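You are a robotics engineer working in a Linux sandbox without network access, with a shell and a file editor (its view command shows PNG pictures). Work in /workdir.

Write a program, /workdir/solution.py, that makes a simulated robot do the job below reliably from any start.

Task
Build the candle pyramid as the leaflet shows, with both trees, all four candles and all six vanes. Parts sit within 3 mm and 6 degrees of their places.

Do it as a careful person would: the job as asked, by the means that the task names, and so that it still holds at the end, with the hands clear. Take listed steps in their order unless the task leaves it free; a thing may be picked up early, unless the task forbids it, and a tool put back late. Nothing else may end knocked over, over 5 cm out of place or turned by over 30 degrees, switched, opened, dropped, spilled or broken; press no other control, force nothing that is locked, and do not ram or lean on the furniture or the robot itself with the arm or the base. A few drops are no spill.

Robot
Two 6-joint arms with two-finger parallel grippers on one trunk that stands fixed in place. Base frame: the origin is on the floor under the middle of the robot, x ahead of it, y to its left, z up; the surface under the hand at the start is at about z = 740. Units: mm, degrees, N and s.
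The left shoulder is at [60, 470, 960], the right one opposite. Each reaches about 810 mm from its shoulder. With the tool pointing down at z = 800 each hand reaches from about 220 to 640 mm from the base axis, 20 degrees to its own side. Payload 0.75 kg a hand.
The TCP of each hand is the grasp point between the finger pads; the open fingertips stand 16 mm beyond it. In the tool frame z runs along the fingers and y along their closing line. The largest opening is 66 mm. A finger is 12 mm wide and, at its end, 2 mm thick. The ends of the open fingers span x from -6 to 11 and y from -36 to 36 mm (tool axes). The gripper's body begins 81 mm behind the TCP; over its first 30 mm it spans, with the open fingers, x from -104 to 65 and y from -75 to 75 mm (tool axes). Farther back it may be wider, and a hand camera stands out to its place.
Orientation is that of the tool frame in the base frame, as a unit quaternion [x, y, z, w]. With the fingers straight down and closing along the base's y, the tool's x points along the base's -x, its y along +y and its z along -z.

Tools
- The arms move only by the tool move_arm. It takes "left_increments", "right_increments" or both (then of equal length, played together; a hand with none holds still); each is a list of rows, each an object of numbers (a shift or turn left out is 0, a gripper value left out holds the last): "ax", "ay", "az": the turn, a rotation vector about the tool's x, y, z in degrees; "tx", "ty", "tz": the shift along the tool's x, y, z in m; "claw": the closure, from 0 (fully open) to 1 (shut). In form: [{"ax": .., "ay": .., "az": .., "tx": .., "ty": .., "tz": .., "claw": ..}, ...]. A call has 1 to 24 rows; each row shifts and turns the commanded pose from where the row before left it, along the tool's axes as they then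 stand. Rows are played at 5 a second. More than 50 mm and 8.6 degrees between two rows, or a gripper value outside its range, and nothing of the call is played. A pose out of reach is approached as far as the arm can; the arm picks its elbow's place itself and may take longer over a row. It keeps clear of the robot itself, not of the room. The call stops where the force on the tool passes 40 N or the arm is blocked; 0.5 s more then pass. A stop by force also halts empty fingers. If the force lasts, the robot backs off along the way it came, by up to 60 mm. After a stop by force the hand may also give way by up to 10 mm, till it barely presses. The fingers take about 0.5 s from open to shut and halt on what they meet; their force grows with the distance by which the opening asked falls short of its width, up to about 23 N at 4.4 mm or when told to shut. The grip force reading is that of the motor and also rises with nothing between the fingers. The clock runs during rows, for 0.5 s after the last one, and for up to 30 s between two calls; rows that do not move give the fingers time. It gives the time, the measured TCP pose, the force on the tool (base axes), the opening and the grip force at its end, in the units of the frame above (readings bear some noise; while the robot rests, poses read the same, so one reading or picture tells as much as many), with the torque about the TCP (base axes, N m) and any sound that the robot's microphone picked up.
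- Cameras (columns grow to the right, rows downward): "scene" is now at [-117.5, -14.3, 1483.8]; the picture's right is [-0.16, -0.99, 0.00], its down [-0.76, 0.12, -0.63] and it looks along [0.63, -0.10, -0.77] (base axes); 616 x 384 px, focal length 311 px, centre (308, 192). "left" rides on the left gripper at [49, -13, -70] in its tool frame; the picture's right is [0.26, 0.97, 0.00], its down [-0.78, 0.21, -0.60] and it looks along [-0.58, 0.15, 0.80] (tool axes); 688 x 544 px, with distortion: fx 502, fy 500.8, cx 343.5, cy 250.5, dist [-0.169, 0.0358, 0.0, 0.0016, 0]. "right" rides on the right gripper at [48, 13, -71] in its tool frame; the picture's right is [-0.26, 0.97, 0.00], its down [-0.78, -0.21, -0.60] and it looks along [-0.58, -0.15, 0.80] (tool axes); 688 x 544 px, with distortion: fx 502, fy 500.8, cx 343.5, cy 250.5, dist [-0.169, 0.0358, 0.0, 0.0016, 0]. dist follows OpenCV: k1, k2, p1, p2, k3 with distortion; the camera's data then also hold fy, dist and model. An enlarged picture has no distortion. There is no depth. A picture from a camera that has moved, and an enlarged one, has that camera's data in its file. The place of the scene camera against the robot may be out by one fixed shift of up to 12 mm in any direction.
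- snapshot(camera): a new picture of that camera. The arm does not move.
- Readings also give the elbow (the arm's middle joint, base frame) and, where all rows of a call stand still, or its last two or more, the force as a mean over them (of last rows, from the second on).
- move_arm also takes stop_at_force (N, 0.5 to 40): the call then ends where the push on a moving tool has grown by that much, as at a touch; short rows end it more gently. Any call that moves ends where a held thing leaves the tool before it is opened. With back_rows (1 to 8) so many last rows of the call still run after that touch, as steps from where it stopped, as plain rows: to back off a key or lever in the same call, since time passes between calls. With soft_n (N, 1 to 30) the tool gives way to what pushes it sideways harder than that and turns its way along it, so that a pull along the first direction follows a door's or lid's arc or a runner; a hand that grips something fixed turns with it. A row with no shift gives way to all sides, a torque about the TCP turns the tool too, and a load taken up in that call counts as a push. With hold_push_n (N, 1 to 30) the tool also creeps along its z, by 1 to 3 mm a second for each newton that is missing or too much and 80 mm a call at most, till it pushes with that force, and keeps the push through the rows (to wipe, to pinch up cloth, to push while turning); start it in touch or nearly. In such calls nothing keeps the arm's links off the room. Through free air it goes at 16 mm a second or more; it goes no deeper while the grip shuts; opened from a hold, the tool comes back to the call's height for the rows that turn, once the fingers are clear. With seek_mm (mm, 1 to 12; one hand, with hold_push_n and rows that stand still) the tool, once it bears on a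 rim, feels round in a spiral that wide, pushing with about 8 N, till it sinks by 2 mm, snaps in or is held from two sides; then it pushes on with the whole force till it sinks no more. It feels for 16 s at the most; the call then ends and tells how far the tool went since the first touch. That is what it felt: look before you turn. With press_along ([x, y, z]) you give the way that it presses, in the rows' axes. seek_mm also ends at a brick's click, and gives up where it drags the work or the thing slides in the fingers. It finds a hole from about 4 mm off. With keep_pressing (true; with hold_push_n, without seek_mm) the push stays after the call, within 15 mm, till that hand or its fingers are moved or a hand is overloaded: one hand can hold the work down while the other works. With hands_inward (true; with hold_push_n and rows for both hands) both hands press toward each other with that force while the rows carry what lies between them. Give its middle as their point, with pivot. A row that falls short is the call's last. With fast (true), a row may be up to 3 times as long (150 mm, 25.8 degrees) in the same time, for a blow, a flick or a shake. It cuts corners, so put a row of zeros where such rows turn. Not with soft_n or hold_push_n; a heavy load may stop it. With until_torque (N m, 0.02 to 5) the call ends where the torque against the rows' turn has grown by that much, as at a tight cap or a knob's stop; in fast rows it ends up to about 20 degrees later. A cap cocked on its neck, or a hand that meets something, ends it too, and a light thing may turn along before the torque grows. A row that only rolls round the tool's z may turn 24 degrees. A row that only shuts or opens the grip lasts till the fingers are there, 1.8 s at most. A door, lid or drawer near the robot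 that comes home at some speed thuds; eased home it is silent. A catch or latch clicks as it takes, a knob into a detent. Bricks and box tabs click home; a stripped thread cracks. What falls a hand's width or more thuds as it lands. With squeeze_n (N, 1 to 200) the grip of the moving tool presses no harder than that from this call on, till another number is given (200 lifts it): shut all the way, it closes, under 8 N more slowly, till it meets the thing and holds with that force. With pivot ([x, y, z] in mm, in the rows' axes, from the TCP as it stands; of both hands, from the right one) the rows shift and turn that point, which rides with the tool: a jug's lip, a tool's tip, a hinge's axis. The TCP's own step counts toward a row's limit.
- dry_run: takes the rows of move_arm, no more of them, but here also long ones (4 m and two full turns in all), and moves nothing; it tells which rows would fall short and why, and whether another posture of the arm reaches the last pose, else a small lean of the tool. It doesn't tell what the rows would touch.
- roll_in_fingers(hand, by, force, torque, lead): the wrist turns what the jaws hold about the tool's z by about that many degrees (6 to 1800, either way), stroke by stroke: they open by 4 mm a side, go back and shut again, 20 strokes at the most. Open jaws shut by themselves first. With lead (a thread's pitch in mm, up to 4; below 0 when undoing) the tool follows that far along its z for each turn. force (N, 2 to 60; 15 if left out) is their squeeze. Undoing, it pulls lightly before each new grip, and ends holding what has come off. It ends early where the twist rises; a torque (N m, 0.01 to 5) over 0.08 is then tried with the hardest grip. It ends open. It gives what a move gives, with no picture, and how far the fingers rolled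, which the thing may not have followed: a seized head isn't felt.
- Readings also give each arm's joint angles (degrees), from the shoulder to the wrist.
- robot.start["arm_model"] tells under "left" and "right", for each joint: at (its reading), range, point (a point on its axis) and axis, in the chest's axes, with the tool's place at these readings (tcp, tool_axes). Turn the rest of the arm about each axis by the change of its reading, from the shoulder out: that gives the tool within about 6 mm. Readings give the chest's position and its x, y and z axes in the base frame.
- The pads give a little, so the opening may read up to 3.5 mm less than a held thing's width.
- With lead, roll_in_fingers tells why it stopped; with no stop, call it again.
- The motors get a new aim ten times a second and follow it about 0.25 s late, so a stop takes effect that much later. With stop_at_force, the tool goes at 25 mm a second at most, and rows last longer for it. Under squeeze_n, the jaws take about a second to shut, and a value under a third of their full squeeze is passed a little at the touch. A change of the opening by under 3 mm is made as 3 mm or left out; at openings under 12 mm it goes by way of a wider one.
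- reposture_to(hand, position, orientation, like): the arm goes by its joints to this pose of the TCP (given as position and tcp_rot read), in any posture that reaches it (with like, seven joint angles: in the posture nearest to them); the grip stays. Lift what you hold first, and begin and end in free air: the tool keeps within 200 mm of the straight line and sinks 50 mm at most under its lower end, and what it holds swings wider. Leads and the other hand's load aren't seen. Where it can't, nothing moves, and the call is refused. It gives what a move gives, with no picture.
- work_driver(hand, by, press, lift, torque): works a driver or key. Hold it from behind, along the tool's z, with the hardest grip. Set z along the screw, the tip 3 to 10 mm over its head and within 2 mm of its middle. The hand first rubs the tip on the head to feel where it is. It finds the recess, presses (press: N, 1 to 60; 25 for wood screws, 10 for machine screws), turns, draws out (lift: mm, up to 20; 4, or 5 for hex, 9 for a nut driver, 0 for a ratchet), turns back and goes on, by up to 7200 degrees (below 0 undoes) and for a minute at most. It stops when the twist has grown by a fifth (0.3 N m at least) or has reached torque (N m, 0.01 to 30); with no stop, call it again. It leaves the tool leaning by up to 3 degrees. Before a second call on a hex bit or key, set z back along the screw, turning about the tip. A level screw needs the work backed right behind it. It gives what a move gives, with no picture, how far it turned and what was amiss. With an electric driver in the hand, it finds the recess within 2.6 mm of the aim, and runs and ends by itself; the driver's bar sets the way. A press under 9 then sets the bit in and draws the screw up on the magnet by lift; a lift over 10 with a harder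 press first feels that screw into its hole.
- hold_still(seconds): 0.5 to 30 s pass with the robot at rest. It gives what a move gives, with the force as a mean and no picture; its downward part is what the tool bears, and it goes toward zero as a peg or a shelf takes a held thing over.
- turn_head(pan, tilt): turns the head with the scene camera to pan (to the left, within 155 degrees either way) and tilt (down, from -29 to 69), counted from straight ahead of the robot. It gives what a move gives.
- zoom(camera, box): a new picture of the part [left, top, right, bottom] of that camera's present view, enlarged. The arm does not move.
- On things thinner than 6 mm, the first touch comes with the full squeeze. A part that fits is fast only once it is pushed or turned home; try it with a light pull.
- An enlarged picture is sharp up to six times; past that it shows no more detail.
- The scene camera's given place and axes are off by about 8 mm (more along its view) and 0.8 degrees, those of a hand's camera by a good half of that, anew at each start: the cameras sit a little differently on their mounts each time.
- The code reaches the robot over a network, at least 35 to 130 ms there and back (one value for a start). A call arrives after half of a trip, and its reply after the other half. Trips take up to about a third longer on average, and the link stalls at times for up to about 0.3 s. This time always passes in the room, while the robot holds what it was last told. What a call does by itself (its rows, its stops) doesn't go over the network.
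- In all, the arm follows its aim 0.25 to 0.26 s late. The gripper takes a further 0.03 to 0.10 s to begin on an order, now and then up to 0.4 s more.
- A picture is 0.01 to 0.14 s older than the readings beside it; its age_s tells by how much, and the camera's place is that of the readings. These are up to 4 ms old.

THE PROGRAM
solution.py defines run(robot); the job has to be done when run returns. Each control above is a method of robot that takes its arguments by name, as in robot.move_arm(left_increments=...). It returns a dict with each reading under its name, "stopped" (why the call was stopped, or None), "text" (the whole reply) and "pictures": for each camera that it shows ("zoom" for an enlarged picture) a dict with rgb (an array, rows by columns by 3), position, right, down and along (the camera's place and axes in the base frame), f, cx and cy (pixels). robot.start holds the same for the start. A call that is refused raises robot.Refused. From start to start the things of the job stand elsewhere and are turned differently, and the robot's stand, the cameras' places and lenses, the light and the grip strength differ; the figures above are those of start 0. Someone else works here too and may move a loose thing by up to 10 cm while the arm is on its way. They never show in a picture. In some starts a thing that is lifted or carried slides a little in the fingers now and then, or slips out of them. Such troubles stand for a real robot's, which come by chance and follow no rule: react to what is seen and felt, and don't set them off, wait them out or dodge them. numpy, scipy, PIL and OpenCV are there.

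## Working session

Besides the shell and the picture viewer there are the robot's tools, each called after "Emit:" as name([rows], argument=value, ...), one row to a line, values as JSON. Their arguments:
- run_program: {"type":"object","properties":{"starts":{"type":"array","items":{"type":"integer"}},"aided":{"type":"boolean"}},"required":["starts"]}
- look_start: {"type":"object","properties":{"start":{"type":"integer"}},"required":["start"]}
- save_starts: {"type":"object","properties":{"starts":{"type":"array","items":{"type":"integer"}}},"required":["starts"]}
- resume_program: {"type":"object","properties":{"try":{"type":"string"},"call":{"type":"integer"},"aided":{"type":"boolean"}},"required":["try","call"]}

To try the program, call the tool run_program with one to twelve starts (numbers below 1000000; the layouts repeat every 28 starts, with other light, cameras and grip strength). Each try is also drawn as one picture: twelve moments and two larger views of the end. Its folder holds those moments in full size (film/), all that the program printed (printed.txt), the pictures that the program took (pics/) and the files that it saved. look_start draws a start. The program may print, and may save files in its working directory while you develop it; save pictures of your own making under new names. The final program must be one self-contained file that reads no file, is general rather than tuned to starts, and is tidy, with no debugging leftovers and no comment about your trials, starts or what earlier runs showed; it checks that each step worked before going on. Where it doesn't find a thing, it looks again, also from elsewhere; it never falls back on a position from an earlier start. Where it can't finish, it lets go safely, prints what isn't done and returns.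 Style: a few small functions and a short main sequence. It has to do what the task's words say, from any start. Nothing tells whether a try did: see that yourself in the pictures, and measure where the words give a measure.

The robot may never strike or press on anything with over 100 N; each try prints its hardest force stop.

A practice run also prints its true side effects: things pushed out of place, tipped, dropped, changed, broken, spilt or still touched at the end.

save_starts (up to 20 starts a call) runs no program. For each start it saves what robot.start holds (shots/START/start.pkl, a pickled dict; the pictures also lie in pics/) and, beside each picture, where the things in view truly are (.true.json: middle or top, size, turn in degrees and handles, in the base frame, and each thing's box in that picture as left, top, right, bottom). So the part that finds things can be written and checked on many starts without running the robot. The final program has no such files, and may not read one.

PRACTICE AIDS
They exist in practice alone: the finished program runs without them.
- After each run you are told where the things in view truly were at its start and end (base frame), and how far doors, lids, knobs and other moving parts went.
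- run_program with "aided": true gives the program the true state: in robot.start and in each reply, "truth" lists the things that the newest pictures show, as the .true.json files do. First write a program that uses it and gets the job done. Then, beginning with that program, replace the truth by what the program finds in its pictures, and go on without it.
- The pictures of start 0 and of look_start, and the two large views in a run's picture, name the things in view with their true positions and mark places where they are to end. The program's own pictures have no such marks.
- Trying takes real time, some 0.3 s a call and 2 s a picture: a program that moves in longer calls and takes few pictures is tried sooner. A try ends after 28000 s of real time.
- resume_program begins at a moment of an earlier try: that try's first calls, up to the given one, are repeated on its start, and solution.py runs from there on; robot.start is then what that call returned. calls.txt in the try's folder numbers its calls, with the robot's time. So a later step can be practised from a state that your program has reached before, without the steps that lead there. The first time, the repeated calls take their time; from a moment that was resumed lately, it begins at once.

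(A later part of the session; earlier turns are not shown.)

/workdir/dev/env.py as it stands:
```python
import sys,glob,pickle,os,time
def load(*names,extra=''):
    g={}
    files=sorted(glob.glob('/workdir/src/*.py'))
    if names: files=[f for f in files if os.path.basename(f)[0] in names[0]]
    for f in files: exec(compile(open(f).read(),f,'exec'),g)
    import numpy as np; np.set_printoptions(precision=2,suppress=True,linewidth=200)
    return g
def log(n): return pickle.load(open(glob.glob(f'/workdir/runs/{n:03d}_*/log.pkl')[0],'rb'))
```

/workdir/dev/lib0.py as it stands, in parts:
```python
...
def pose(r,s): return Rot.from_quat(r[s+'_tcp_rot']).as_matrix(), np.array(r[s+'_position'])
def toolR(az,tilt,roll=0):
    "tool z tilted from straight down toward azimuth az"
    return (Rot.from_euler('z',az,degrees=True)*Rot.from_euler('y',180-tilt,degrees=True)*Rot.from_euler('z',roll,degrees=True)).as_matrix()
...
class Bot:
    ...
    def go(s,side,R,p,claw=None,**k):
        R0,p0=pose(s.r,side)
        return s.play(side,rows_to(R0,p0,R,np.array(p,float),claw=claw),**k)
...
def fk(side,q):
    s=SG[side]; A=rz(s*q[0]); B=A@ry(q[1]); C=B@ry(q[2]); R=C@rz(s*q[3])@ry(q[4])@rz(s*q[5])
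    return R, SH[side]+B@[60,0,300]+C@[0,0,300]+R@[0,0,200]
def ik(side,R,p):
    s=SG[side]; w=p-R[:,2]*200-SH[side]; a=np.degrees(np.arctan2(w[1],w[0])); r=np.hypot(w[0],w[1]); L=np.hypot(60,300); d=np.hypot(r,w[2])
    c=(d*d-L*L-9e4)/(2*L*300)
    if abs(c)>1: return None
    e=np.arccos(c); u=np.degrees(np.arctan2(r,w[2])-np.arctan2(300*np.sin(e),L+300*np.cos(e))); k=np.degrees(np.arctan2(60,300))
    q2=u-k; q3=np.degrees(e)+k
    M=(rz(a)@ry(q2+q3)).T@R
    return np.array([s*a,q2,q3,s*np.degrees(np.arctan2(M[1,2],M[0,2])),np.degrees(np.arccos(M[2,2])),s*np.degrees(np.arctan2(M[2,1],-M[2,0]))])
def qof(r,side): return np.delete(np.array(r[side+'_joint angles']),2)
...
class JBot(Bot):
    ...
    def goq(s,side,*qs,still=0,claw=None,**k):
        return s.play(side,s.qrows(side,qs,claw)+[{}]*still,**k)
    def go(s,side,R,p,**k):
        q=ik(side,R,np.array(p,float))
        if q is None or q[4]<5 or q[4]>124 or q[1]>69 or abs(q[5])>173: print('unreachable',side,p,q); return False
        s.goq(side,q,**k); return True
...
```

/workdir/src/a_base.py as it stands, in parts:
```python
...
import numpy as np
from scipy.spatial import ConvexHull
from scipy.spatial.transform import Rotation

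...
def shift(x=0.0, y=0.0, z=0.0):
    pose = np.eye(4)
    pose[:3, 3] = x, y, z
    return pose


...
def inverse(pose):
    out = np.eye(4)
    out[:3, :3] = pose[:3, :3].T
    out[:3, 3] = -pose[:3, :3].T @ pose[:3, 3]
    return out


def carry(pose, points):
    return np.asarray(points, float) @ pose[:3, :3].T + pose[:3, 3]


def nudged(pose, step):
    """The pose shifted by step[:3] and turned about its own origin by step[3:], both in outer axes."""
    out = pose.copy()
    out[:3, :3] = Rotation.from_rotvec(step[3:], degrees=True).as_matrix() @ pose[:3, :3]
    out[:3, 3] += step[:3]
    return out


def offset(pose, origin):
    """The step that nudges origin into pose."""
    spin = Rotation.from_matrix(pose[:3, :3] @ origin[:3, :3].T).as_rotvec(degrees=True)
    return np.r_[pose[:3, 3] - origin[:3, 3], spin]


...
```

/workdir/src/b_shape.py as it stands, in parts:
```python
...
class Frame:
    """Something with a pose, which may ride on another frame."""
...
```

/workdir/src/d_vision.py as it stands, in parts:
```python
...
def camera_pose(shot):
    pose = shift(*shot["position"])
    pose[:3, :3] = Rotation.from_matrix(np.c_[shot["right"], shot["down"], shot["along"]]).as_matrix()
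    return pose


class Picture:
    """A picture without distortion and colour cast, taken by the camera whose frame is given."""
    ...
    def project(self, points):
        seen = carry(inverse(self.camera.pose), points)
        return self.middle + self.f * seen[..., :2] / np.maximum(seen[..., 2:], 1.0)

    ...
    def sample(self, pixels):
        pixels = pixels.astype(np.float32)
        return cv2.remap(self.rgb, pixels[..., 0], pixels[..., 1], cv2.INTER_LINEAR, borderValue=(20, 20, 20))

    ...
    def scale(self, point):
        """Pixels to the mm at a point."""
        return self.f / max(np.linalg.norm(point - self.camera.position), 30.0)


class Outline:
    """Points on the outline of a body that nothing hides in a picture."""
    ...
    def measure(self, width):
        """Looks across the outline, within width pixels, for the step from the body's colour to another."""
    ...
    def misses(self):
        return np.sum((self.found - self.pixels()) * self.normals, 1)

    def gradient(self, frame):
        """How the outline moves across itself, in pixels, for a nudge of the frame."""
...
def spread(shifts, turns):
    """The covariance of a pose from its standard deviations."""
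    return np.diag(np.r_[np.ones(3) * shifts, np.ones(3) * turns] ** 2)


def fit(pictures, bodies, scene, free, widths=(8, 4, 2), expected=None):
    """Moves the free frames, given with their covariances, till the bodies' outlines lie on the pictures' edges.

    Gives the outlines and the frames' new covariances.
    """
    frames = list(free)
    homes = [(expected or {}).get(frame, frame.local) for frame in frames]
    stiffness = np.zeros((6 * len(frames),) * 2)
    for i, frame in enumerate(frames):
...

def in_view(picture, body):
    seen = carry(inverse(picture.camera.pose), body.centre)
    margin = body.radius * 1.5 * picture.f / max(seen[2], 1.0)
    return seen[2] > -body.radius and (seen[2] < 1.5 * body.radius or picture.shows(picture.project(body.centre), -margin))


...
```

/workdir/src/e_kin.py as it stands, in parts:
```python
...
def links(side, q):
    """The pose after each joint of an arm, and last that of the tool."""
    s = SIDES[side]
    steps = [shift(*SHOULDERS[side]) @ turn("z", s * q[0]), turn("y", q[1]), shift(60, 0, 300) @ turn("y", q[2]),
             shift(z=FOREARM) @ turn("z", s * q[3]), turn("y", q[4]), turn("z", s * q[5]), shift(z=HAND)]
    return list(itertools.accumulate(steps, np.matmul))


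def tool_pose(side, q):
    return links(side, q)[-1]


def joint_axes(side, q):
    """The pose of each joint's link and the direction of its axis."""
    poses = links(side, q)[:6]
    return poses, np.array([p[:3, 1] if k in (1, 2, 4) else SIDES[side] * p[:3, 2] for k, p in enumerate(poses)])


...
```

```bash
cd /workdir; cat > dev/cal2.py <<'E'
import os; os.environ['MODS']='abcde'
from dv import *
from scipy.optimize import least_squares
out=pickle.load(open('cal1.pkl','rb'))
def torques(side,q):
    poses,axes=joint_axes(side,q)
    coms=[(1,carry(poses[1],[20,0,200]),0.8),(2,carry(poses[2],[0,0,130]),0.75),(3,carry(poses[3],[0,0,-40]),0.15),(4,carry(poses[4],[0,0,50]),0.1),(5,carry(poses[5],[-12,0,95]),0.55)]
    return np.array([sum(m*9.81*np.cross(c-poses[j][:3,3],-UP)@axes[j] for k,c,m in coms if k>=j)/1000 for j in range(6)])
def run(use,verbose=False):
  tot=[]
  for (r,side),D in out.items():
    D=[d for d in D if d['ag'][0]>0.3]
    for d in D: d['tau']=torques(side,d['q']); d['W']=np.linalg.cholesky(np.linalg.inv(d['cov']+spread(0.3,0.05)))
    groups={'off':(6,3),'mount':(6,np.r_[3,3,3,.4,.4,.4]),'world':(6,np.r_[1,1,1,.1,.1,.4]),'sag':(6,.5),'gain':(6,0.5),'sin':(6,0.5),'cos':(6,.5),'play':(6,.3),'gplay':(6,.5),'len':(3,2),'root':(6,np.r_[3,3,3,.5,.5,.5])}
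    names=[g for g in groups if g in use]; sig=np.concatenate([np.ones(groups[g][0])*groups[g][1] for g in names])
    def unpack(x):
        P={g:np.zeros(groups[g][0]) for g in groups}; i=0
        for g in names: P[g]=x[i:i+groups[g][0]]; i+=groups[g][0]
        return P
    def res(x):
        P=unpack(x); R=[]
        for d in D:
            q=d['q']; qq=q+P['off']+P['sag']*d['tau']+P['gain']*(q-[40,25,70,0,60,0])/60+P['sin']*np.sin(np.radians(q))+P['cos']*np.cos(np.radians(q))+P['play']*d['dirn']+P['gplay']*np.tanh(d['tau']/0.05)
            l=links(side,qq); T=l[-1].copy(); T[:3,3]+=l[1][:3,2]*P['len'][0]+l[2][:3,2]*P['len'][1]+l[4][:3,2]*P['len'][2]
            c=shift(480,0,760); s=shift(*SHOULDERS[side])
            R.append(offset(d['cam'],nudged(c,P['world'])@inverse(c)@nudged(s,P['root'])@inverse(s)@T@nudged(d['mount'],P['mount'])))
        return np.array(R)
    f=lambda x:np.r_[np.concatenate([d['W'].T@e for d,e in zip(D,res(x))]),x/sig]
    s=least_squares(f,np.zeros(len(sig)),loss='soft_l1',f_scale=2,max_nfev=8); R=res(s.x); tot.append((s.cost,*np.sqrt(np.median(R**2,0))*1.48))
    if verbose: print(r,side,' '.join(f'{g}={unpack(s.x)[g]}' for g in names))
  print(use,np.mean(tot,0))
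base=['off','mount','world']
run(base); run(base+['sag'],True)
for g in (['gain'],['sin','cos'],['play'],['gplay'],['len'],['root']): run(base+['sag']+g,g[0] in('gplay','play'))
E
cd dev; time python3 cal2.py
```

```text
['off', 'mount', 'world'] [103.66   1.95   1.15   0.97   0.2    0.27   0.14]
008_start0 left off=[ 1.25 -0.17  0.27 -3.61  0.12 -0.44] mount=[-2.02  2.13 -2.61  0.01 -0.35 -0.48] world=[-0.58  0.5   0.3   0.21 -0.1   0.16] sag=[ 0.    0.01 -0.04  0.58  0.48 -0.08]
008_start0 right off=[-1.15 -0.12  0.06  3.01  1.17 -0.55] mount=[-0.36  0.19 -0.09 -0.69 -1.37 -0.77] world=[ 0.06 -0.08  0.03  0.23  0.22 -0.06] sag=[-0.   -0.01 -0.06 -0.02  0.17 -0.  ]
008_start7 left off=[-0.5   0.21 -0.22  0.7   0.87 -2.06] mount=[-0.94  1.31 -4.57 -0.31  0.16 -0.02] world=[ 0.49 -0.56 -0.58 -0.07 -0.03  0.02] sag=[-0.   -0.   -0.03 -0.08  0.02 -0.01]
008_start7 right off=[ 0.04 -0.07 -0.02  0.68 -0.32  0.99] mount=[ 0.13 -0.01 -0.01 -0.11  0.32  1.02] world=[-0.09 -0.   -0.    0.33  0.09 -0.72] sag=[-0.   -0.   -0.16  0.1  -0.09 -0.01]
008_start18 left off=[ 0.4   0.33 -0.37 -1.63  1.29  1.71] mount=[ 3.28  1.67  0.04  0.05 -0.28  0.44] world=[ 0.94 -0.91  0.11 -0.03  0.07 -0.18] sag=[-0.   -0.01 -0.01  0.31  0.03 -0.07]
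008_start18 right off=[ 0.47  0.31  0.07 -1.96 -0.31  0.04] mount=[-0.31  0.28  0.06 -0.08 -0.41 -0.25] world=[ 0.06  0.17 -0.06 -0.27 -0.22 -0.26] sag=[ 0.   -0.    0.02 -0.21  0.06 -0.01]
['off', 'mount', 'world', 'sag'] [210.5    2.92   1.92   1.14   0.37   0.39   0.17]
['off', 'mount', 'world', 'sag', 'gain'] [202.72   2.9    2.13   1.34   0.37   0.39   0.28]
['off', 'mount', 'world', 'sag', 'sin', 'cos'] [280.85   3.47   2.52   1.61   0.48   0.54   0.18]
008_start0 left off=[ 1.18 -0.15  0.1  -3.7   0.12 -0.16] mount=[-1.44  1.53 -1.56  0.09 -0.61 -0.64] world=[-0.37  0.32  0.18  0.43 -0.1  -0.33] sag=[ 0.   -0.    0.    0.83  0.48 -0.06] play=[-0.01 -0.    0.01  0.01 -0.01 -0.01]
008_start0 right off=[-1.12 -0.13  0.04  2.99  1.12 -0.54] mount=[-0.36  0.2  -0.1  -0.71 -1.42 -0.78] world=[ 0.06 -0.07  0.03  0.23  0.22 -0.09] sag=[-0.   -0.   -0.06 -0.01  0.19 -0.  ] play=[-0.01  0.06 -0.09  0.02 -0.02 -0.05]
008_start7 left off=[-0.5   0.21 -0.23  0.7   0.87 -2.06] mount=[-0.95  1.31 -4.57 -0.31  0.16 -0.02] world=[ 0.5  -0.57 -0.57 -0.07 -0.03  0.02] sag=[ 0.   -0.   -0.03 -0.08  0.02 -0.01] play=[ 0. -0. -0. -0. -0. -0.]
008_start7 right off=[ 0.05 -0.07 -0.02  0.68 -0.31  0.99] mount=[ 0.13 -0.01 -0.01 -0.11  0.33  1.02] world=[-0.09  0.   -0.    0.33  0.09 -0.72] sag=[ 0.   -0.   -0.16  0.1  -0.09 -0.  ] play=[-0.01  0.02  0.02 -0.05 -0.01  0.14]
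008_start18 left off=[ 0.37  0.18 -0.1  -1.62  1.26  0.48] mount=[ 1.27  0.34  0.41  0.05 -0.05 -0.88] world=[ 0.11 -0.13 -0.03  0.04  0.09 -0.28] sag=[ 0.   -0.   -0.11  0.35  0.15  0.02] play=[-0.   -0.01 -0.   -0.01 -0.01 -0.  ]
008_start18 right off=[ 0.49  0.43  0.16 -2.02 -0.31  0.2 ] mount=[-0.53  0.68  0.16  0.05 -0.39 -0.42] world=[ 0.15  0.29 -0.08 -0.23 -0.17 -0.38] sag=[-0.   -0.02 -0.01 -0.45 -0.02 -0.03] play=[-0.   -0.   -0.01 -0.01 -0.02 -0.  ]
['off', 'mount', 'world', 'sag', 'play'] [213.65   2.72   2.02   1.26   0.4    0.4    0.18]
008_start0 left off=[ 1.14 -0.19  0.11 -3.67  0.15  0.1 ] mount=[-0.63  0.57 -0.61 -0.07 -0.81 -0.42] world=[-0.18  0.09  0.11  0.54 -0.09 -0.29] sag=[ 0.    0.01  0.03  0.24  0.29 -0.  ] gplay=[ 0.   -0.18  0.1   0.12 -0.01 -0.01]
008_start0 right off=[-1.6  -0.48  0.5   3.61  0.62 -0.01] mount=[-2.28  1.86 -2.37 -0.22 -0.61 -0.97] world=[ 0.11 -0.23  0.18 -0.66 -0.53  0.59] sag=[ 0.    0.07 -0.07  0.39  0.15 -0.01] gplay=[-0.   -0.23  0.24 -0.    0.18 -0.11]
008_start7 left off=[-0.45 -0.1   0.08  0.68  0.78 -1.29] mount=[-0.76  0.94 -1.12 -0.33 -0.04  0.42] world=[-0.02  0.13  0.13  0.06  0.04 -0.22] sag=[ 0.    0.   -0.07  0.25  0.09  0.  ] gplay=[-0.   -0.06  0.06  0.03  0.03  0.05]
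008_start7 right off=[ 0.09 -0.09 -0.01  0.66 -0.2   0.98] mount=[ 0.13 -0.01 -0.   -0.11  0.34  1.01] world=[-0.1   0.    0.    0.33  0.07 -0.71] sag=[ 0.   -0.01 -0.12  0.05 -0.08 -0.  ] gplay=[-0.   -0.09 -0.01  0.35 -0.18 -0.1 ]
008_start18 left off=[ 0.38  0.28 -0.29 -1.63  1.24  0.84] mount=[ 2.94  0.85  0.49  0.04 -0.29 -0.45] world=[ 0.53 -0.55  0.07  0.01  0.08 -0.22] sag=[-0.   -0.02 -0.02  0.48  0.01 -0.  ] gplay=[ 0.    0.09 -0.09 -0.02  0.05 -0.05]
008_start18 right off=[ 0.52  0.19  0.29 -2.06 -0.29  0.67] mount=[-1.08  2.39  0.36  0.26 -0.34 -0.58] world=[ 0.44  0.61 -0.13 -0.26 -0.18 -0.22] sag=[-0.   -0.01 -0.05 -0.13 -0.13 -0.01] gplay=[-0.    0.07  0.13 -0.03 -0.01 -0.1 ]
['off', 'mount', 'world', 'sag', 'gplay'] [172.13   2.4    1.52   1.54   0.27   0.33   0.14]
['off', 'mount', 'world', 'sag', 'len'] [208.52   2.92   1.89   1.16   0.37   0.39   0.17]
['off', 'mount', 'world', 'sag', 'root'] [190.95   2.82   1.52   1.18   0.29   0.43   0.13]
real	0m55.373s
user	0m55.572s
sys	0m0.184s
```

```bash
cd /workdir; python3 - <<'E'
s=open('dev/cal2.py').read()
s=s.replace("s=least_squares(f,np.zeros(len(sig)),loss='soft_l1',f_scale=2,max_nfev=8); R=res(s.x); tot.append((s.cost,*np.sqrt(np.median(R**2,0))*1.48))",
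"""x=np.zeros(len(sig)); f0=f(x); J=np.stack([(f(x+0.01*e)-f0)/0.01 for e in np.eye(len(x))],1); w=np.ones(len(f0))
    for it in range(12):
        r_=f(x)
        if it>1: w=np.r_[1/(1+(r_[:-len(x)]/3)**2),np.ones(len(x))]
        x=x-np.linalg.solve(J.T@(w[:,None]*J),J.T@(w*r_))
    R=res(x); tot.append((np.sum(w*r_**2),*np.sqrt(np.median(R**2,0))*1.48))""").replace('s.x','x').replace("g[0] in('gplay','play')","False")
open('dev/cal2.py','w').write(s)
E
cd dev; time python3 cal2.py
```

```text
['off', 'mount', 'world'] [59.13  0.85  0.68  0.42  0.14  0.15  0.04]
008_start0 left off=[ 1.23  0.5  -0.06 -3.67  0.27 -0.15] mount=[-1.65  2.7  -6.08 -0.09 -0.27 -0.04] world=[ 0.01 -0.26 -0.17  0.05 -0.05  0.27] sag=[ 0.   -0.01 -0.08  0.21  0.3  -0.08]
008_start0 right off=[-1.36 -0.15  0.34  3.28  0.96 -0.97] mount=[-2.34  2.38 -3.64 -0.35 -0.77 -0.08] world=[ 0.19 -0.09 -0.35 -0.07 -0.2   0.33] sag=[ 0.    0.01 -0.07 -0.36 -0.12 -0.16]
008_start7 left off=[-0.5   0.19 -0.2   0.7   0.87 -2.01] mount=[-0.94  1.32 -4.39 -0.31  0.15  0.02] world=[ 0.48 -0.54 -0.53 -0.07 -0.03  0.01] sag=[ 0.   -0.   -0.03 -0.05  0.04 -0.01]
008_start7 right off=[ 0.23  0.17 -0.37  0.47 -1.15  2.99] mount=[ 4.51  2.86 -0.83  0.02 -0.04  0.02] world=[-1.64 -1.8  -0.32  0.05 -0.11 -0.04] sag=[ 0.   -0.01  0.02 -0.03 -0.05 -0.12]
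008_start18 left off=[ 0.4   0.35 -0.39 -1.63  1.29  1.22] mount=[ 3.15  1.23  0.01  0.05 -0.28 -0.05] world=[ 0.94 -0.89  0.11 -0.03  0.07 -0.19] sag=[ 0.   -0.01 -0.01  0.3   0.03 -0.07]
008_start18 right off=[ 0.51  0.04  0.52 -2.06 -0.34  0.16] mount=[-1.46  3.    0.91  0.3  -0.32 -0.04] world=[ 0.64  0.91  0.22 -0.25 -0.15 -0.21] sag=[ 0.   -0.   -0.03 -0.19 -0.12 -0.07]
['off', 'mount', 'world', 'sag'] [56.36  0.82  0.69  0.44  0.13  0.14  0.04]
['off', 'mount', 'world', 'sag', 'gain'] [52.61  0.82  0.69  0.48  0.12  0.14  0.04]
['off', 'mount', 'world', 'sag', 'sin', 'cos'] [50.09  0.83  0.71  0.44  0.12  0.14  0.04]
['off', 'mount', 'world', 'sag', 'play'] [55.61  0.81  0.69  0.42  0.13  0.15  0.04]
['off', 'mount', 'world', 'sag', 'gplay'] [55.33  0.81  0.7   0.43  0.13  0.15  0.04]
['off', 'mount', 'world', 'sag', 'len'] [53.64  0.85  0.67  0.46  0.13  0.14  0.04]
['off', 'mount', 'world', 'sag', 'root'] [50.06  0.83  0.67  0.5   0.12  0.14  0.04]
real	0m23.059s
user	0m23.118s
sys	0m0.358s
```

```bash
cd /workdir; cat dev/lib0.py - > solution.py <<'E'
def run(robot):
    b=JBot(robot); side='right'; rng=np.random.default_rng(2)
    b.go('left',toolR(0,0),[280,540,1100])
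    Q=lambda: ik(side,*pose(b.r,side))
    q0=ik(side,toolR(42,35),np.array([470,-100,900.]))
    b.goq(side,q0,still=3)
    print('read vs ik',qof(b.r,side)-Q())
    # slow triangle, all joints at once
    for sg,n in ((1,8),(-1,16),(1,8)):
        for i in range(n):
            b.goq(side,b.q[side]+sg*np.array([.1,.25,.25,.25,.25,.25]))
            print('tri',(b.q[side]-q0).round(2),(Q()-q0).round(2))
    A=np.array([.25,.8,.7,.6,.6,.5])
    for name,seq in (('fast',[2.5,-2.2,1.9,-1.6,1.3,-1,.7,-.4,0]),('slow',[1.8,1.8,-1.5,-1.5,1.2,1.2,-.9,-.9,.6,.6,-.3,-.3,0]),('long',[(-1)**i*a for i,a in enumerate(np.linspace(3,0,18))])):
        E=[];X=[]
        for k in range(8):
            q=q0+rng.normal(size=6)*1.0
            b.goq(side,q,*[q+A*a for a in seq]); E.append(Q()-q); X.append(pose(b.r,side)[1]-fk(side,q)[1])
        print(name,'mean',np.mean(E,0),'sd',np.std(E,0),'pos',np.mean(X,0),np.std(X,0))
    # absolute move
    R,p=fk(side,q0)
    for i in range(2):
        b.r=robot.reposture_to(hand=side,position=list(p+[0,0,10*i]),orientation=list(Rot.from_matrix(R).as_quat())); print(b.r['time'],Q()-q0,pose(b.r,side)[1]-p)
E
```

```text
(no output)
```

Emit:
run_program(starts=[0])

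```text
start 0: the program ran to its end; ended at 152 s after 68 calls; force stops 0; side effects: none; picture: runs/009_start0/film.png
truly, at the start (base frame, mm): pyramid base middle [495.0, -122.0, 760.0], turned -89.0 degrees; slim candle middle [375.0, -328.0, 783.0], turned -93.0 degrees; slim candle middle [371.0, -394.0, 783.0], turned -93.0 degrees; slim candle middle [368.0, -460.0, 783.0], turned -93.0 degrees; slim candle middle [364.0, -526.0, 783.0], turned -93.0 degrees; turntable middle [520.0, -340.0, 771.0], turned 6.0 degrees; little fir tree middle [303.0, -178.0, 772.0], turned 135.0 degrees; little fir tree middle [293.0, -443.0, 772.0], turned -58.0 degrees; turned post middle [538.0, -462.0, 806.0], turned -93.0 degrees; turned post middle [536.0, -510.0, 806.0], turned -93.0 degrees; cross beam middle [669.0, -483.0, 759.0], turned 57.0 degrees; centre shaft middle [533.0, -558.0, 810.0], turned -93.0 degrees; fan hub middle [443.0, -556.0, 773.0], turned 35.0 degrees; fan vane middle [429.0, 410.0, 752.0], turned 110.0 degrees; fan vane middle [340.0, 248.0, 753.0], turned 1.0 degrees; fan vane middle [403.0, 95.0, 756.0], turned -151.0 degrees
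truly, at the end (base frame, mm): pyramid base middle [495.0, -122.0, 760.0], turned -89.0 degrees; slim candle middle [375.0, -328.0, 783.0], turned -93.0 degrees; slim candle middle [371.0, -394.0, 783.0], turned -93.0 degrees; slim candle middle [368.0, -460.0, 783.0], turned -93.0 degrees; slim candle middle [364.0, -526.0, 783.0], turned -93.0 degrees; turntable middle [520.0, -340.0, 771.0], turned 6.0 degrees; little fir tree middle [303.0, -178.0, 772.0], turned 135.0 degrees; little fir tree middle [293.0, -443.0, 772.0], turned -58.0 degrees; turned post middle [538.0, -462.0, 806.0], turned -93.0 degrees; turned post middle [536.0, -510.0, 806.0], turned -93.0 degrees; cross beam middle [669.0, -483.0, 759.0], turned 57.0 degrees; centre shaft middle [533.0, -558.0, 810.0], turned -93.0 degrees; fan hub middle [443.0, -556.0, 773.0], turned 35.0 degrees; fan vane middle [429.0, 410.0, 752.0], turned 110.0 degrees; fan vane middle [340.0, 248.0, 753.0], turned 1.0 degrees; fan vane middle [403.0, 95.0, 756.0], turned -151.0 degrees
25 1.25 1.25 1.25 1.25] [0.25 0.96 0.98 0.72 1.27 1.07]
tri [0.6 1.5 1.5 1.5 1.5 1.5] [0.48 1.29 1.15 0.62 1.41 2.05]
tri [0.7  1.75 1.75 1.75 1.75 1.75] [0.43 1.47 1.33 1.34 1.78 1.8 ]
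tri [0.8 2.  2.  2.  2.  2. ] [0.51 1.83 1.7  1.63 2.   1.89]
tri [0.7  1.75 1.75 1.75 1.75 1.75] [0.52 1.82 1.71 1.2  2.21 1.96]
tri [0.6 1.5 1.5 1.5 1.5 1.5] [0.51 1.84 1.76 1.07 1.72 1.63]
tri [0.5  1.25 1.25 1.25 1.25 1.25] [0.5  1.87 1.47 0.65 1.86 1.57]
tri [0.4 1.  1.  1.  1.  1. ] [ 0.54  1.82  1.49 -0.05  1.27  1.96]
tri [0.3  0.75 0.75 0.75 0.75 0.75] [0.44 1.82 0.9  0.14 1.43 0.91]
tri [0.2 0.5 0.5 0.5 0.5 0.5] [ 0.22  1.81  0.78 -0.03  0.9   0.63]
tri [0.1  0.25 0.25 0.25 0.25 0.25] [ 0.22  1.64  0.53 -0.76  0.85  0.88]
tri [0. 0. 0. 0. 0. 0.] [ 0.13  1.29  0.46 -0.76  0.38  0.67]
tri [-0.1  -0.25 -0.25 -0.25 -0.25 -0.25] [ 0.16  1.21  0.01 -1.37  0.29  0.85]
tri [-0.2 -0.5 -0.5 -0.5 -0.5 -0.5] [-0.08  0.88 -0.15 -1.15  0.23 -0.13]
tri [-0.3  -0.75 -0.75 -0.75 -0.75 -0.75] [-0.11  0.6  -0.2  -1.3  -0.31 -0.02]
tri [-0.4 -1.  -1.  -1.  -1.  -1. ] [-0.28  0.39 -0.69 -1.42 -0.37 -0.84]
tri [-0.5  -1.25 -1.25 -1.25 -1.25 -1.25] [-0.34  0.22 -1.12 -1.7  -0.46 -0.94]
tri [-0.6 -1.5 -1.5 -1.5 -1.5 -1.5] [-0.41 -0.05 -1.28 -2.21 -0.78 -0.97]
tri [-0.7  -1.75 -1.75 -1.75 -1.75 -1.75] [-0.54 -0.25 -1.65 -2.29 -0.91 -1.4 ]
tri [-0.8 -2.  -2.  -2.  -2.  -2. ] [-0.59 -0.6  -1.64 -2.53 -1.39 -1.36]
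tri [-0.7  -1.75 -1.75 -1.75 -1.75 -1.75] [-0.6  -0.61 -1.68 -2.23 -1.42 -1.65]
tri [-0.6 -1.5 -1.5 -1.5 -1.5 -1.5] [-0.61 -0.65 -1.64 -2.11 -1.22 -1.32]
tri [-0.5  -1.25 -1.25 -1.25 -1.25 -1.25] [-0.55 -0.65 -1.48 -2.2  -1.06 -0.49]
tri [-0.4 -1.  -1.  -1.  -1.  -1. ] [-0.54 -0.63 -1.28 -1.04 -0.98 -1.16]
tri [-0.3  -0.75 -0.75 -0.75 -0.75 -0.75] [-0.48 -0.63 -0.97 -0.92 -0.82 -1.  ]
tri [-0.2 -0.5 -0.5 -0.5 -0.5 -0.5] [-0.49 -0.61 -0.68 -0.58 -0.48 -0.96]
tri [-0.1  -0.25 -0.25 -0.25 -0.25 -0.25] [-0.21 -0.49 -0.55 -1.27 -0.1   0.59]
tri [0. 0. 0. 0. 0. 0.] [-0.15 -0.26 -0.43 -0.84  0.31  0.52]
fast mean [ 0.03  0.48  0.02 -0.85  0.27  0.6 ] sd [0.05 0.09 0.16 0.34 0.18 0.29] pos [-0.36 -1.68 -5.23] [0.73 0.63 0.98]
slow mean [-0.    0.62  0.07 -0.77  0.23  0.56] sd [0.05 0.1  0.18 0.24 0.2  0.27] pos [-0.51 -2.07 -6.84] [0.61 0.49 0.87]
long mean [ 0.07  0.47  0.24 -0.64  0.22  0.58] sd [0.05 0.06 0.12 0.25 0.2  0.25] pos [-1.51 -1.86 -6.48] [0.48 0.82 0.65]
151.3 [-0.    0.27 -0.08  0.38  0.12 -0.4 ] [-0.5  0.3 -2.3]
152.1 [ 0.    0.24  0.    0.46  1.59 -0.39] [-4.1 -2.7 -5.4]
```

```bash
cd /workdir; cat runs/009*/printed.txt
```

```text
read vs ik [ 0.04  0.18 -0.13 -0.03  0.04 -0.03]
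tri [0.1  0.25 0.25 0.25 0.25 0.25] [-0.15 -0.04  0.24  0.09  0.52  0.09]
tri [0.2 0.5 0.5 0.5 0.5 0.5] [-0.12  0.23  0.34  0.16  0.62  0.11]
tri [0.3  0.75 0.75 0.75 0.75 0.75] [0.09 0.47 0.38 0.13 0.89 1.07]
tri [0.4 1.  1.  1.  1.  1. ] [0.13 0.77 0.5  0.49 1.12 1.04]
tri [0.5  1.25 1.25 1.25 1.25 1.25] [0.25 0.96 0.98 0.72 1.27 1.07]
tri [0.6 1.5 1.5 1.5 1.5 1.5] [0.48 1.29 1.15 0.62 1.41 2.05]
tri [0.7  1.75 1.75 1.75 1.75 1.75] [0.43 1.47 1.33 1.34 1.78 1.8 ]
tri [0.8 2.  2.  2.  2.  2. ] [0.51 1.83 1.7  1.63 2.   1.89]
tri [0.7  1.75 1.75 1.75 1.75 1.75] [0.52 1.82 1.71 1.2  2.21 1.96]
tri [0.6 1.5 1.5 1.5 1.5 1.5] [0.51 1.84 1.76 1.07 1.72 1.63]
tri [0.5  1.25 1.25 1.25 1.25 1.25] [0.5  1.87 1.47 0.65 1.86 1.57]
tri [0.4 1.  1.  1.  1.  1. ] [ 0.54  1.82  1.49 -0.05  1.27  1.96]
tri [0.3  0.75 0.75 0.75 0.75 0.75] [0.44 1.82 0.9  0.14 1.43 0.91]
tri [0.2 0.5 0.5 0.5 0.5 0.5] [ 0.22  1.81  0.78 -0.03  0.9   0.63]
tri [0.1  0.25 0.25 0.25 0.25 0.25] [ 0.22  1.64  0.53 -0.76  0.85  0.88]
tri [0. 0. 0. 0. 0. 0.] [ 0.13  1.29  0.46 -0.76  0.38  0.67]
tri [-0.1  -0.25 -0.25 -0.25 -0.25 -0.25] [ 0.16  1.21  0.01 -1.37  0.29  0.85]
tri [-0.2 -0.5 -0.5 -0.5 -0.5 -0.5] [-0.08  0.88 -0.15 -1.15  0.23 -0.13]
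tri [-0.3  -0.75 -0.75 -0.75 -0.75 -0.75] [-0.11  0.6  -0.2  -1.3  -0.31 -0.02]
tri [-0.4 -1.  -1.  -1.  -1.  -1. ] [-0.28  0.39 -0.69 -1.42 -0.37 -0.84]
tri [-0.5  -1.25 -1.25 -1.25 -1.25 -1.25] [-0.34  0.22 -1.12 -1.7  -0.46 -0.94]
tri [-0.6 -1.5 -1.5 -1.5 -1.5 -1.5] [-0.41 -0.05 -1.28 -2.21 -0.78 -0.97]
tri [-0.7  -1.75 -1.75 -1.75 -1.75 -1.75] [-0.54 -0.25 -1.65 -2.29 -0.91 -1.4 ]
tri [-0.8 -2.  -2.  -2.  -2.  -2. ] [-0.59 -0.6  -1.64 -2.53 -1.39 -1.36]
tri [-0.7  -1.75 -1.75 -1.75 -1.75 -1.75] [-0.6  -0.61 -1.68 -2.23 -1.42 -1.65]
tri [-0.6 -1.5 -1.5 -1.5 -1.5 -1.5] [-0.61 -0.65 -1.64 -2.11 -1.22 -1.32]
tri [-0.5  -1.25 -1.25 -1.25 -1.25 -1.25] [-0.55 -0.65 -1.48 -2.2  -1.06 -0.49]
tri [-0.4 -1.  -1.  -1.  -1.  -1. ] [-0.54 -0.63 -1.28 -1.04 -0.98 -1.16]
tri [-0.3  -0.75 -0.75 -0.75 -0.75 -0.75] [-0.48 -0.63 -0.97 -0.92 -0.82 -1.  ]
tri [-0.2 -0.5 -0.5 -0.5 -0.5 -0.5] [-0.49 -0.61 -0.68 -0.58 -0.48 -0.96]
tri [-0.1  -0.25 -0.25 -0.25 -0.25 -0.25] [-0.21 -0.49 -0.55 -1.27 -0.1   0.59]
tri [0. 0. 0. 0. 0. 0.] [-0.15 -0.26 -0.43 -0.84  0.31  0.52]
fast mean [ 0.03  0.48  0.02 -0.85  0.27  0.6 ] sd [0.05 0.09 0.16 0.34 0.18 0.29] pos [-0.36 -1.68 -5.23] [0.73 0.63 0.98]
slow mean [-0.    0.62  0.07 -0.77  0.23  0.56] sd [0.05 0.1  0.18 0.24 0.2  0.27] pos [-0.51 -2.07 -6.84] [0.61 0.49 0.87]
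long mean [ 0.07  0.47  0.24 -0.64  0.22  0.58] sd [0.05 0.06 0.12 0.25 0.2  0.25] pos [-1.51 -1.86 -6.48] [0.48 0.82 0.65]
151.3 [-0.    0.27 -0.08  0.38  0.12 -0.4 ] [-0.5  0.3 -2.3]
152.1 [ 0.    0.24  0.    0.46  1.59 -0.39] [-4.1 -2.7 -5.4]
```

```bash
cd /workdir; python3 - <<'E'
s=open('src/d_vision.py').read()
a=s.index('def fit(pictures'); b=s.index('def in_view')
s=s[:a]+'''class Loose:
    """A frame that a fit may move, held to where it was expected by its covariance."""

    def __init__(self, frame, covariance):
        self.frame, self.home, self.covariance = frame, frame.local, covariance

    def strain(self):
        frame = self.frame
        return offset(frame.pose, self.home if frame.parent is None else frame.parent.pose @ self.home)

    def slopes(self, outline):
        return outline.gradient(self.frame)

    def move(self, step):
        self.frame.pose = nudged(self.frame.pose, step)


def fit(pictures, bodies, scene, unknowns, widths=(8, 4, 2)):
    """Moves the unknowns till the bodies' outlines lie on the pictures' edges, and gives the outlines."""
    stiffness = block_diag(*(np.linalg.inv(unknown.covariance) for unknown in unknowns))
    ends = np.cumsum([len(unknown.covariance) for unknown in unknowns])
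    for width in widths:
        outlines = [Outline(p, b, scene) for p in pictures for b in bodies if in_view(p, b)]
        outlines = [outline for outline in outlines if len(outline.points)]
        for outline in outlines:
            outline.measure(width)
        for _ in range(3):
            normal, push = stiffness.copy(), -stiffness @ np.concatenate([u.strain() for u in unknowns])
            for outline in outlines:
                miss, slopes = outline.misses(), np.hstack([u.slopes(outline) for u in unknowns])
                blur = np.hypot(0.5, 0.12 * outline.picture.scale(outline.body.centre))
                weight = outline.weight / (1 + (miss / max(0.35 * width, blur)) ** 2) ** 2
                weight = weight / (blur ** 2 * (2 + outline.weight.sum() / 30))
                normal += slopes.T @ (weight[:, None] * slopes)
                push += slopes.T @ (weight * miss)
            for unknown, step in zip(unknowns, np.split(np.linalg.solve(normal, push), ends[:-1])):
                unknown.move(step)
    for unknown, variances in zip(unknowns, np.split(np.diag(np.linalg.inv(normal)), ends[:-1])):
        unknown.doubt = np.sqrt(variances)
    return outlines


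'''+s[b:]
open('src/d_vision.py','w').write(s)
s=open('src/a_base.py').read()
s=s.replace("from scipy.spatial import ConvexHull\n","from scipy.linalg import block_diag\nfrom scipy.spatial import ConvexHull, cKDTree\n")
open('src/a_base.py','w').write(s)
E
cat > dev/cal3.py <<'E'
import os; os.environ['MODS']='abcde'
from dv import *
out=pickle.load(open('cal1.pkl','rb'))
for k,D in out.items():
    side=k[1]; e=np.array([offset(d['T'],tool_pose(side,d['qr'])) for d in D]); m=np.array([offset(d['mount'],D[0]['mount']) for d in D])
    print(k,e.mean(0),e.std(0),'| mount',np.mean([d['mount'][:3,3] for d in D],0),m.std(0))
print(np.mean([d['mount'] for d in D],0).round(4))
# deck edge
for s in (0,2,6,20):
    d=pickle.load(open(f'../shots/{s}/start.pkl','rb')); sh=d['pictures']['scene']; p=Picture(sh,Frame(camera_pose(sh)))
    r=[]
    for y in (-200,0,200):
        xs=np.arange(0,330,2.); px=p.project(np.c_[xs,0*xs+y,0*xs+833]); c=p.sample(px[None])[0]; g=np.abs(np.diff(c,axis=0)).sum(1); r.append(xs[np.argmax(g>14)])
    print(s,r)
E
cd dev; python3 cal3.py
```

```text
('008_start0', 'left') [-0.24  0.33  0.54 -0.03  0.01  0.05] [0.27 0.3  0.43 0.07 0.06 0.06] | mount [ 48.8  -12.79 -70.11] [0.76 0.34 0.32 0.05 0.05 0.05]
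('008_start0', 'right') [-0.38 -0.3   0.27  0.01  0.02 -0.04] [0.26 0.33 0.26 0.07 0.06 0.06] | mount [ 48.28  12.8  -70.79] [0.63 0.75 0.28 0.05 0.05 0.05]
('008_start7', 'left') [-0.34  0.3   0.31 -0.    0.02  0.04] [0.24 0.26 0.33 0.06 0.06 0.06] | mount [ 47.98 -12.85 -71.21] [0.48 0.73 0.24 0.06 0.05 0.05]
('008_start7', 'right') [-0.3  -0.33  0.58  0.03  0.01 -0.04] [0.27 0.3  0.35 0.06 0.07 0.05] | mount [ 48.36  12.9  -71.23] [0.62 0.54 0.23 0.05 0.05 0.04]
('008_start18', 'left') [-0.37  0.33  0.31  0.01  0.04  0.01] [0.31 0.31 0.43 0.06 0.07 0.06] | mount [ 48.22 -12.75 -70.78] [0.45 0.37 0.28 0.08 0.09 0.05]
('008_start18', 'right') [-0.47 -0.19  0.22  0.02  0.04 -0.04] [0.28 0.27 0.38 0.07 0.08 0.07] | mount [ 48.29  12.69 -70.76] [0.45 0.46 0.27 0.07 0.1  0.05]
[[ -0.26  -0.78  -0.58  48.29]
 [  0.97  -0.21  -0.15  12.69]
 [  0.    -0.6    0.8  -70.76]
 [  0.     0.     0.     1.  ]]
0 [np.float64(180.0), np.float64(182.0), np.float64(4.0)]
2 [np.float64(174.0), np.float64(176.0), np.float64(174.0)]
6 [np.float64(184.0), np.float64(184.0), np.float64(180.0)]
20 [np.float64(174.0), np.float64(170.0), np.float64(168.0)]
```

```bash
cd /workdir && ls -la . src dev && wc -l src/* dev/*.py
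```

```text
.:
total 44
drwxr-xr-x  8 agent agent 4096 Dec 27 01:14 .
drwxr-xr-x 22 root  root  4096 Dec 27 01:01 ..
drwxr-xr-x  2 agent agent 4096 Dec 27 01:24 dev
drwxr-xr-x  3 agent agent 4096 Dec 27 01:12 pics
drwxr-xr-x 11 agent agent 4096 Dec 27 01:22 runs
drwxr-xr-x 30 agent agent 4096 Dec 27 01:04 shots
-rw-r--r--  1 agent agent 6665 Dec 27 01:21 solution.py
drwxr-xr-x  2 agent agent 4096 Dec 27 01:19 src
drwxr-xr-x  3 agent agent 4096 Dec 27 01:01 start0

dev:
total 268
drwxr-xr-x 2 agent agent   4096 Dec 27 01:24 .
drwxr-xr-x 8 agent agent   4096 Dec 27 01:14 ..
-rw-r--r-- 1 agent agent 222685 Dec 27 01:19 cal1.pkl
-rw-r--r-- 1 agent agent   1215 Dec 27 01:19 cal1.py
-rw-r--r-- 1 agent agent   2537 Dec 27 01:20 cal2.py
-rw-r--r-- 1 agent agent    768 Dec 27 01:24 cal3.py
-rw-r--r-- 1 agent agent   4666 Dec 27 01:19 dv.py
-rw-r--r-- 1 agent agent    444 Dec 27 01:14 env.py
-rw-r--r-- 1 agent agent   1528 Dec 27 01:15 fit_base.py
-rw-r--r-- 1 agent agent   5399 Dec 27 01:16 lib0.py
-rw-r--r-- 1 agent agent    646 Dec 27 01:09 mont.py

src:
total 44
drwxr-xr-x 2 agent agent  4096 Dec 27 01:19 .
drwxr-xr-x 8 agent agent  4096 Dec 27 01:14 ..
-rw-r--r-- 1 agent agent  1998 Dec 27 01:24 a_base.py
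-rw-r--r-- 1 agent agent  7771 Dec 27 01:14 b_shape.py
-rw-r--r-- 1 agent agent  1239 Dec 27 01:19 c_parts.py
-rw-r--r-- 1 agent agent 12865 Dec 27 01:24 d_vision.py
-rw-r--r-- 1 agent agent  2625 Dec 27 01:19 e_kin.py
   75 src/a_base.py
  162 src/b_shape.py
   19 src/c_parts.py
  250 src/d_vision.py
   55 src/e_kin.py
   18 dev/cal1.py
   39 dev/cal2.py
   14 dev/cal3.py
   74 dev/dv.py
    9 dev/env.py
   24 dev/fit_base.py
   97 dev/lib0.py
   15 dev/mont.py
  851 total
```

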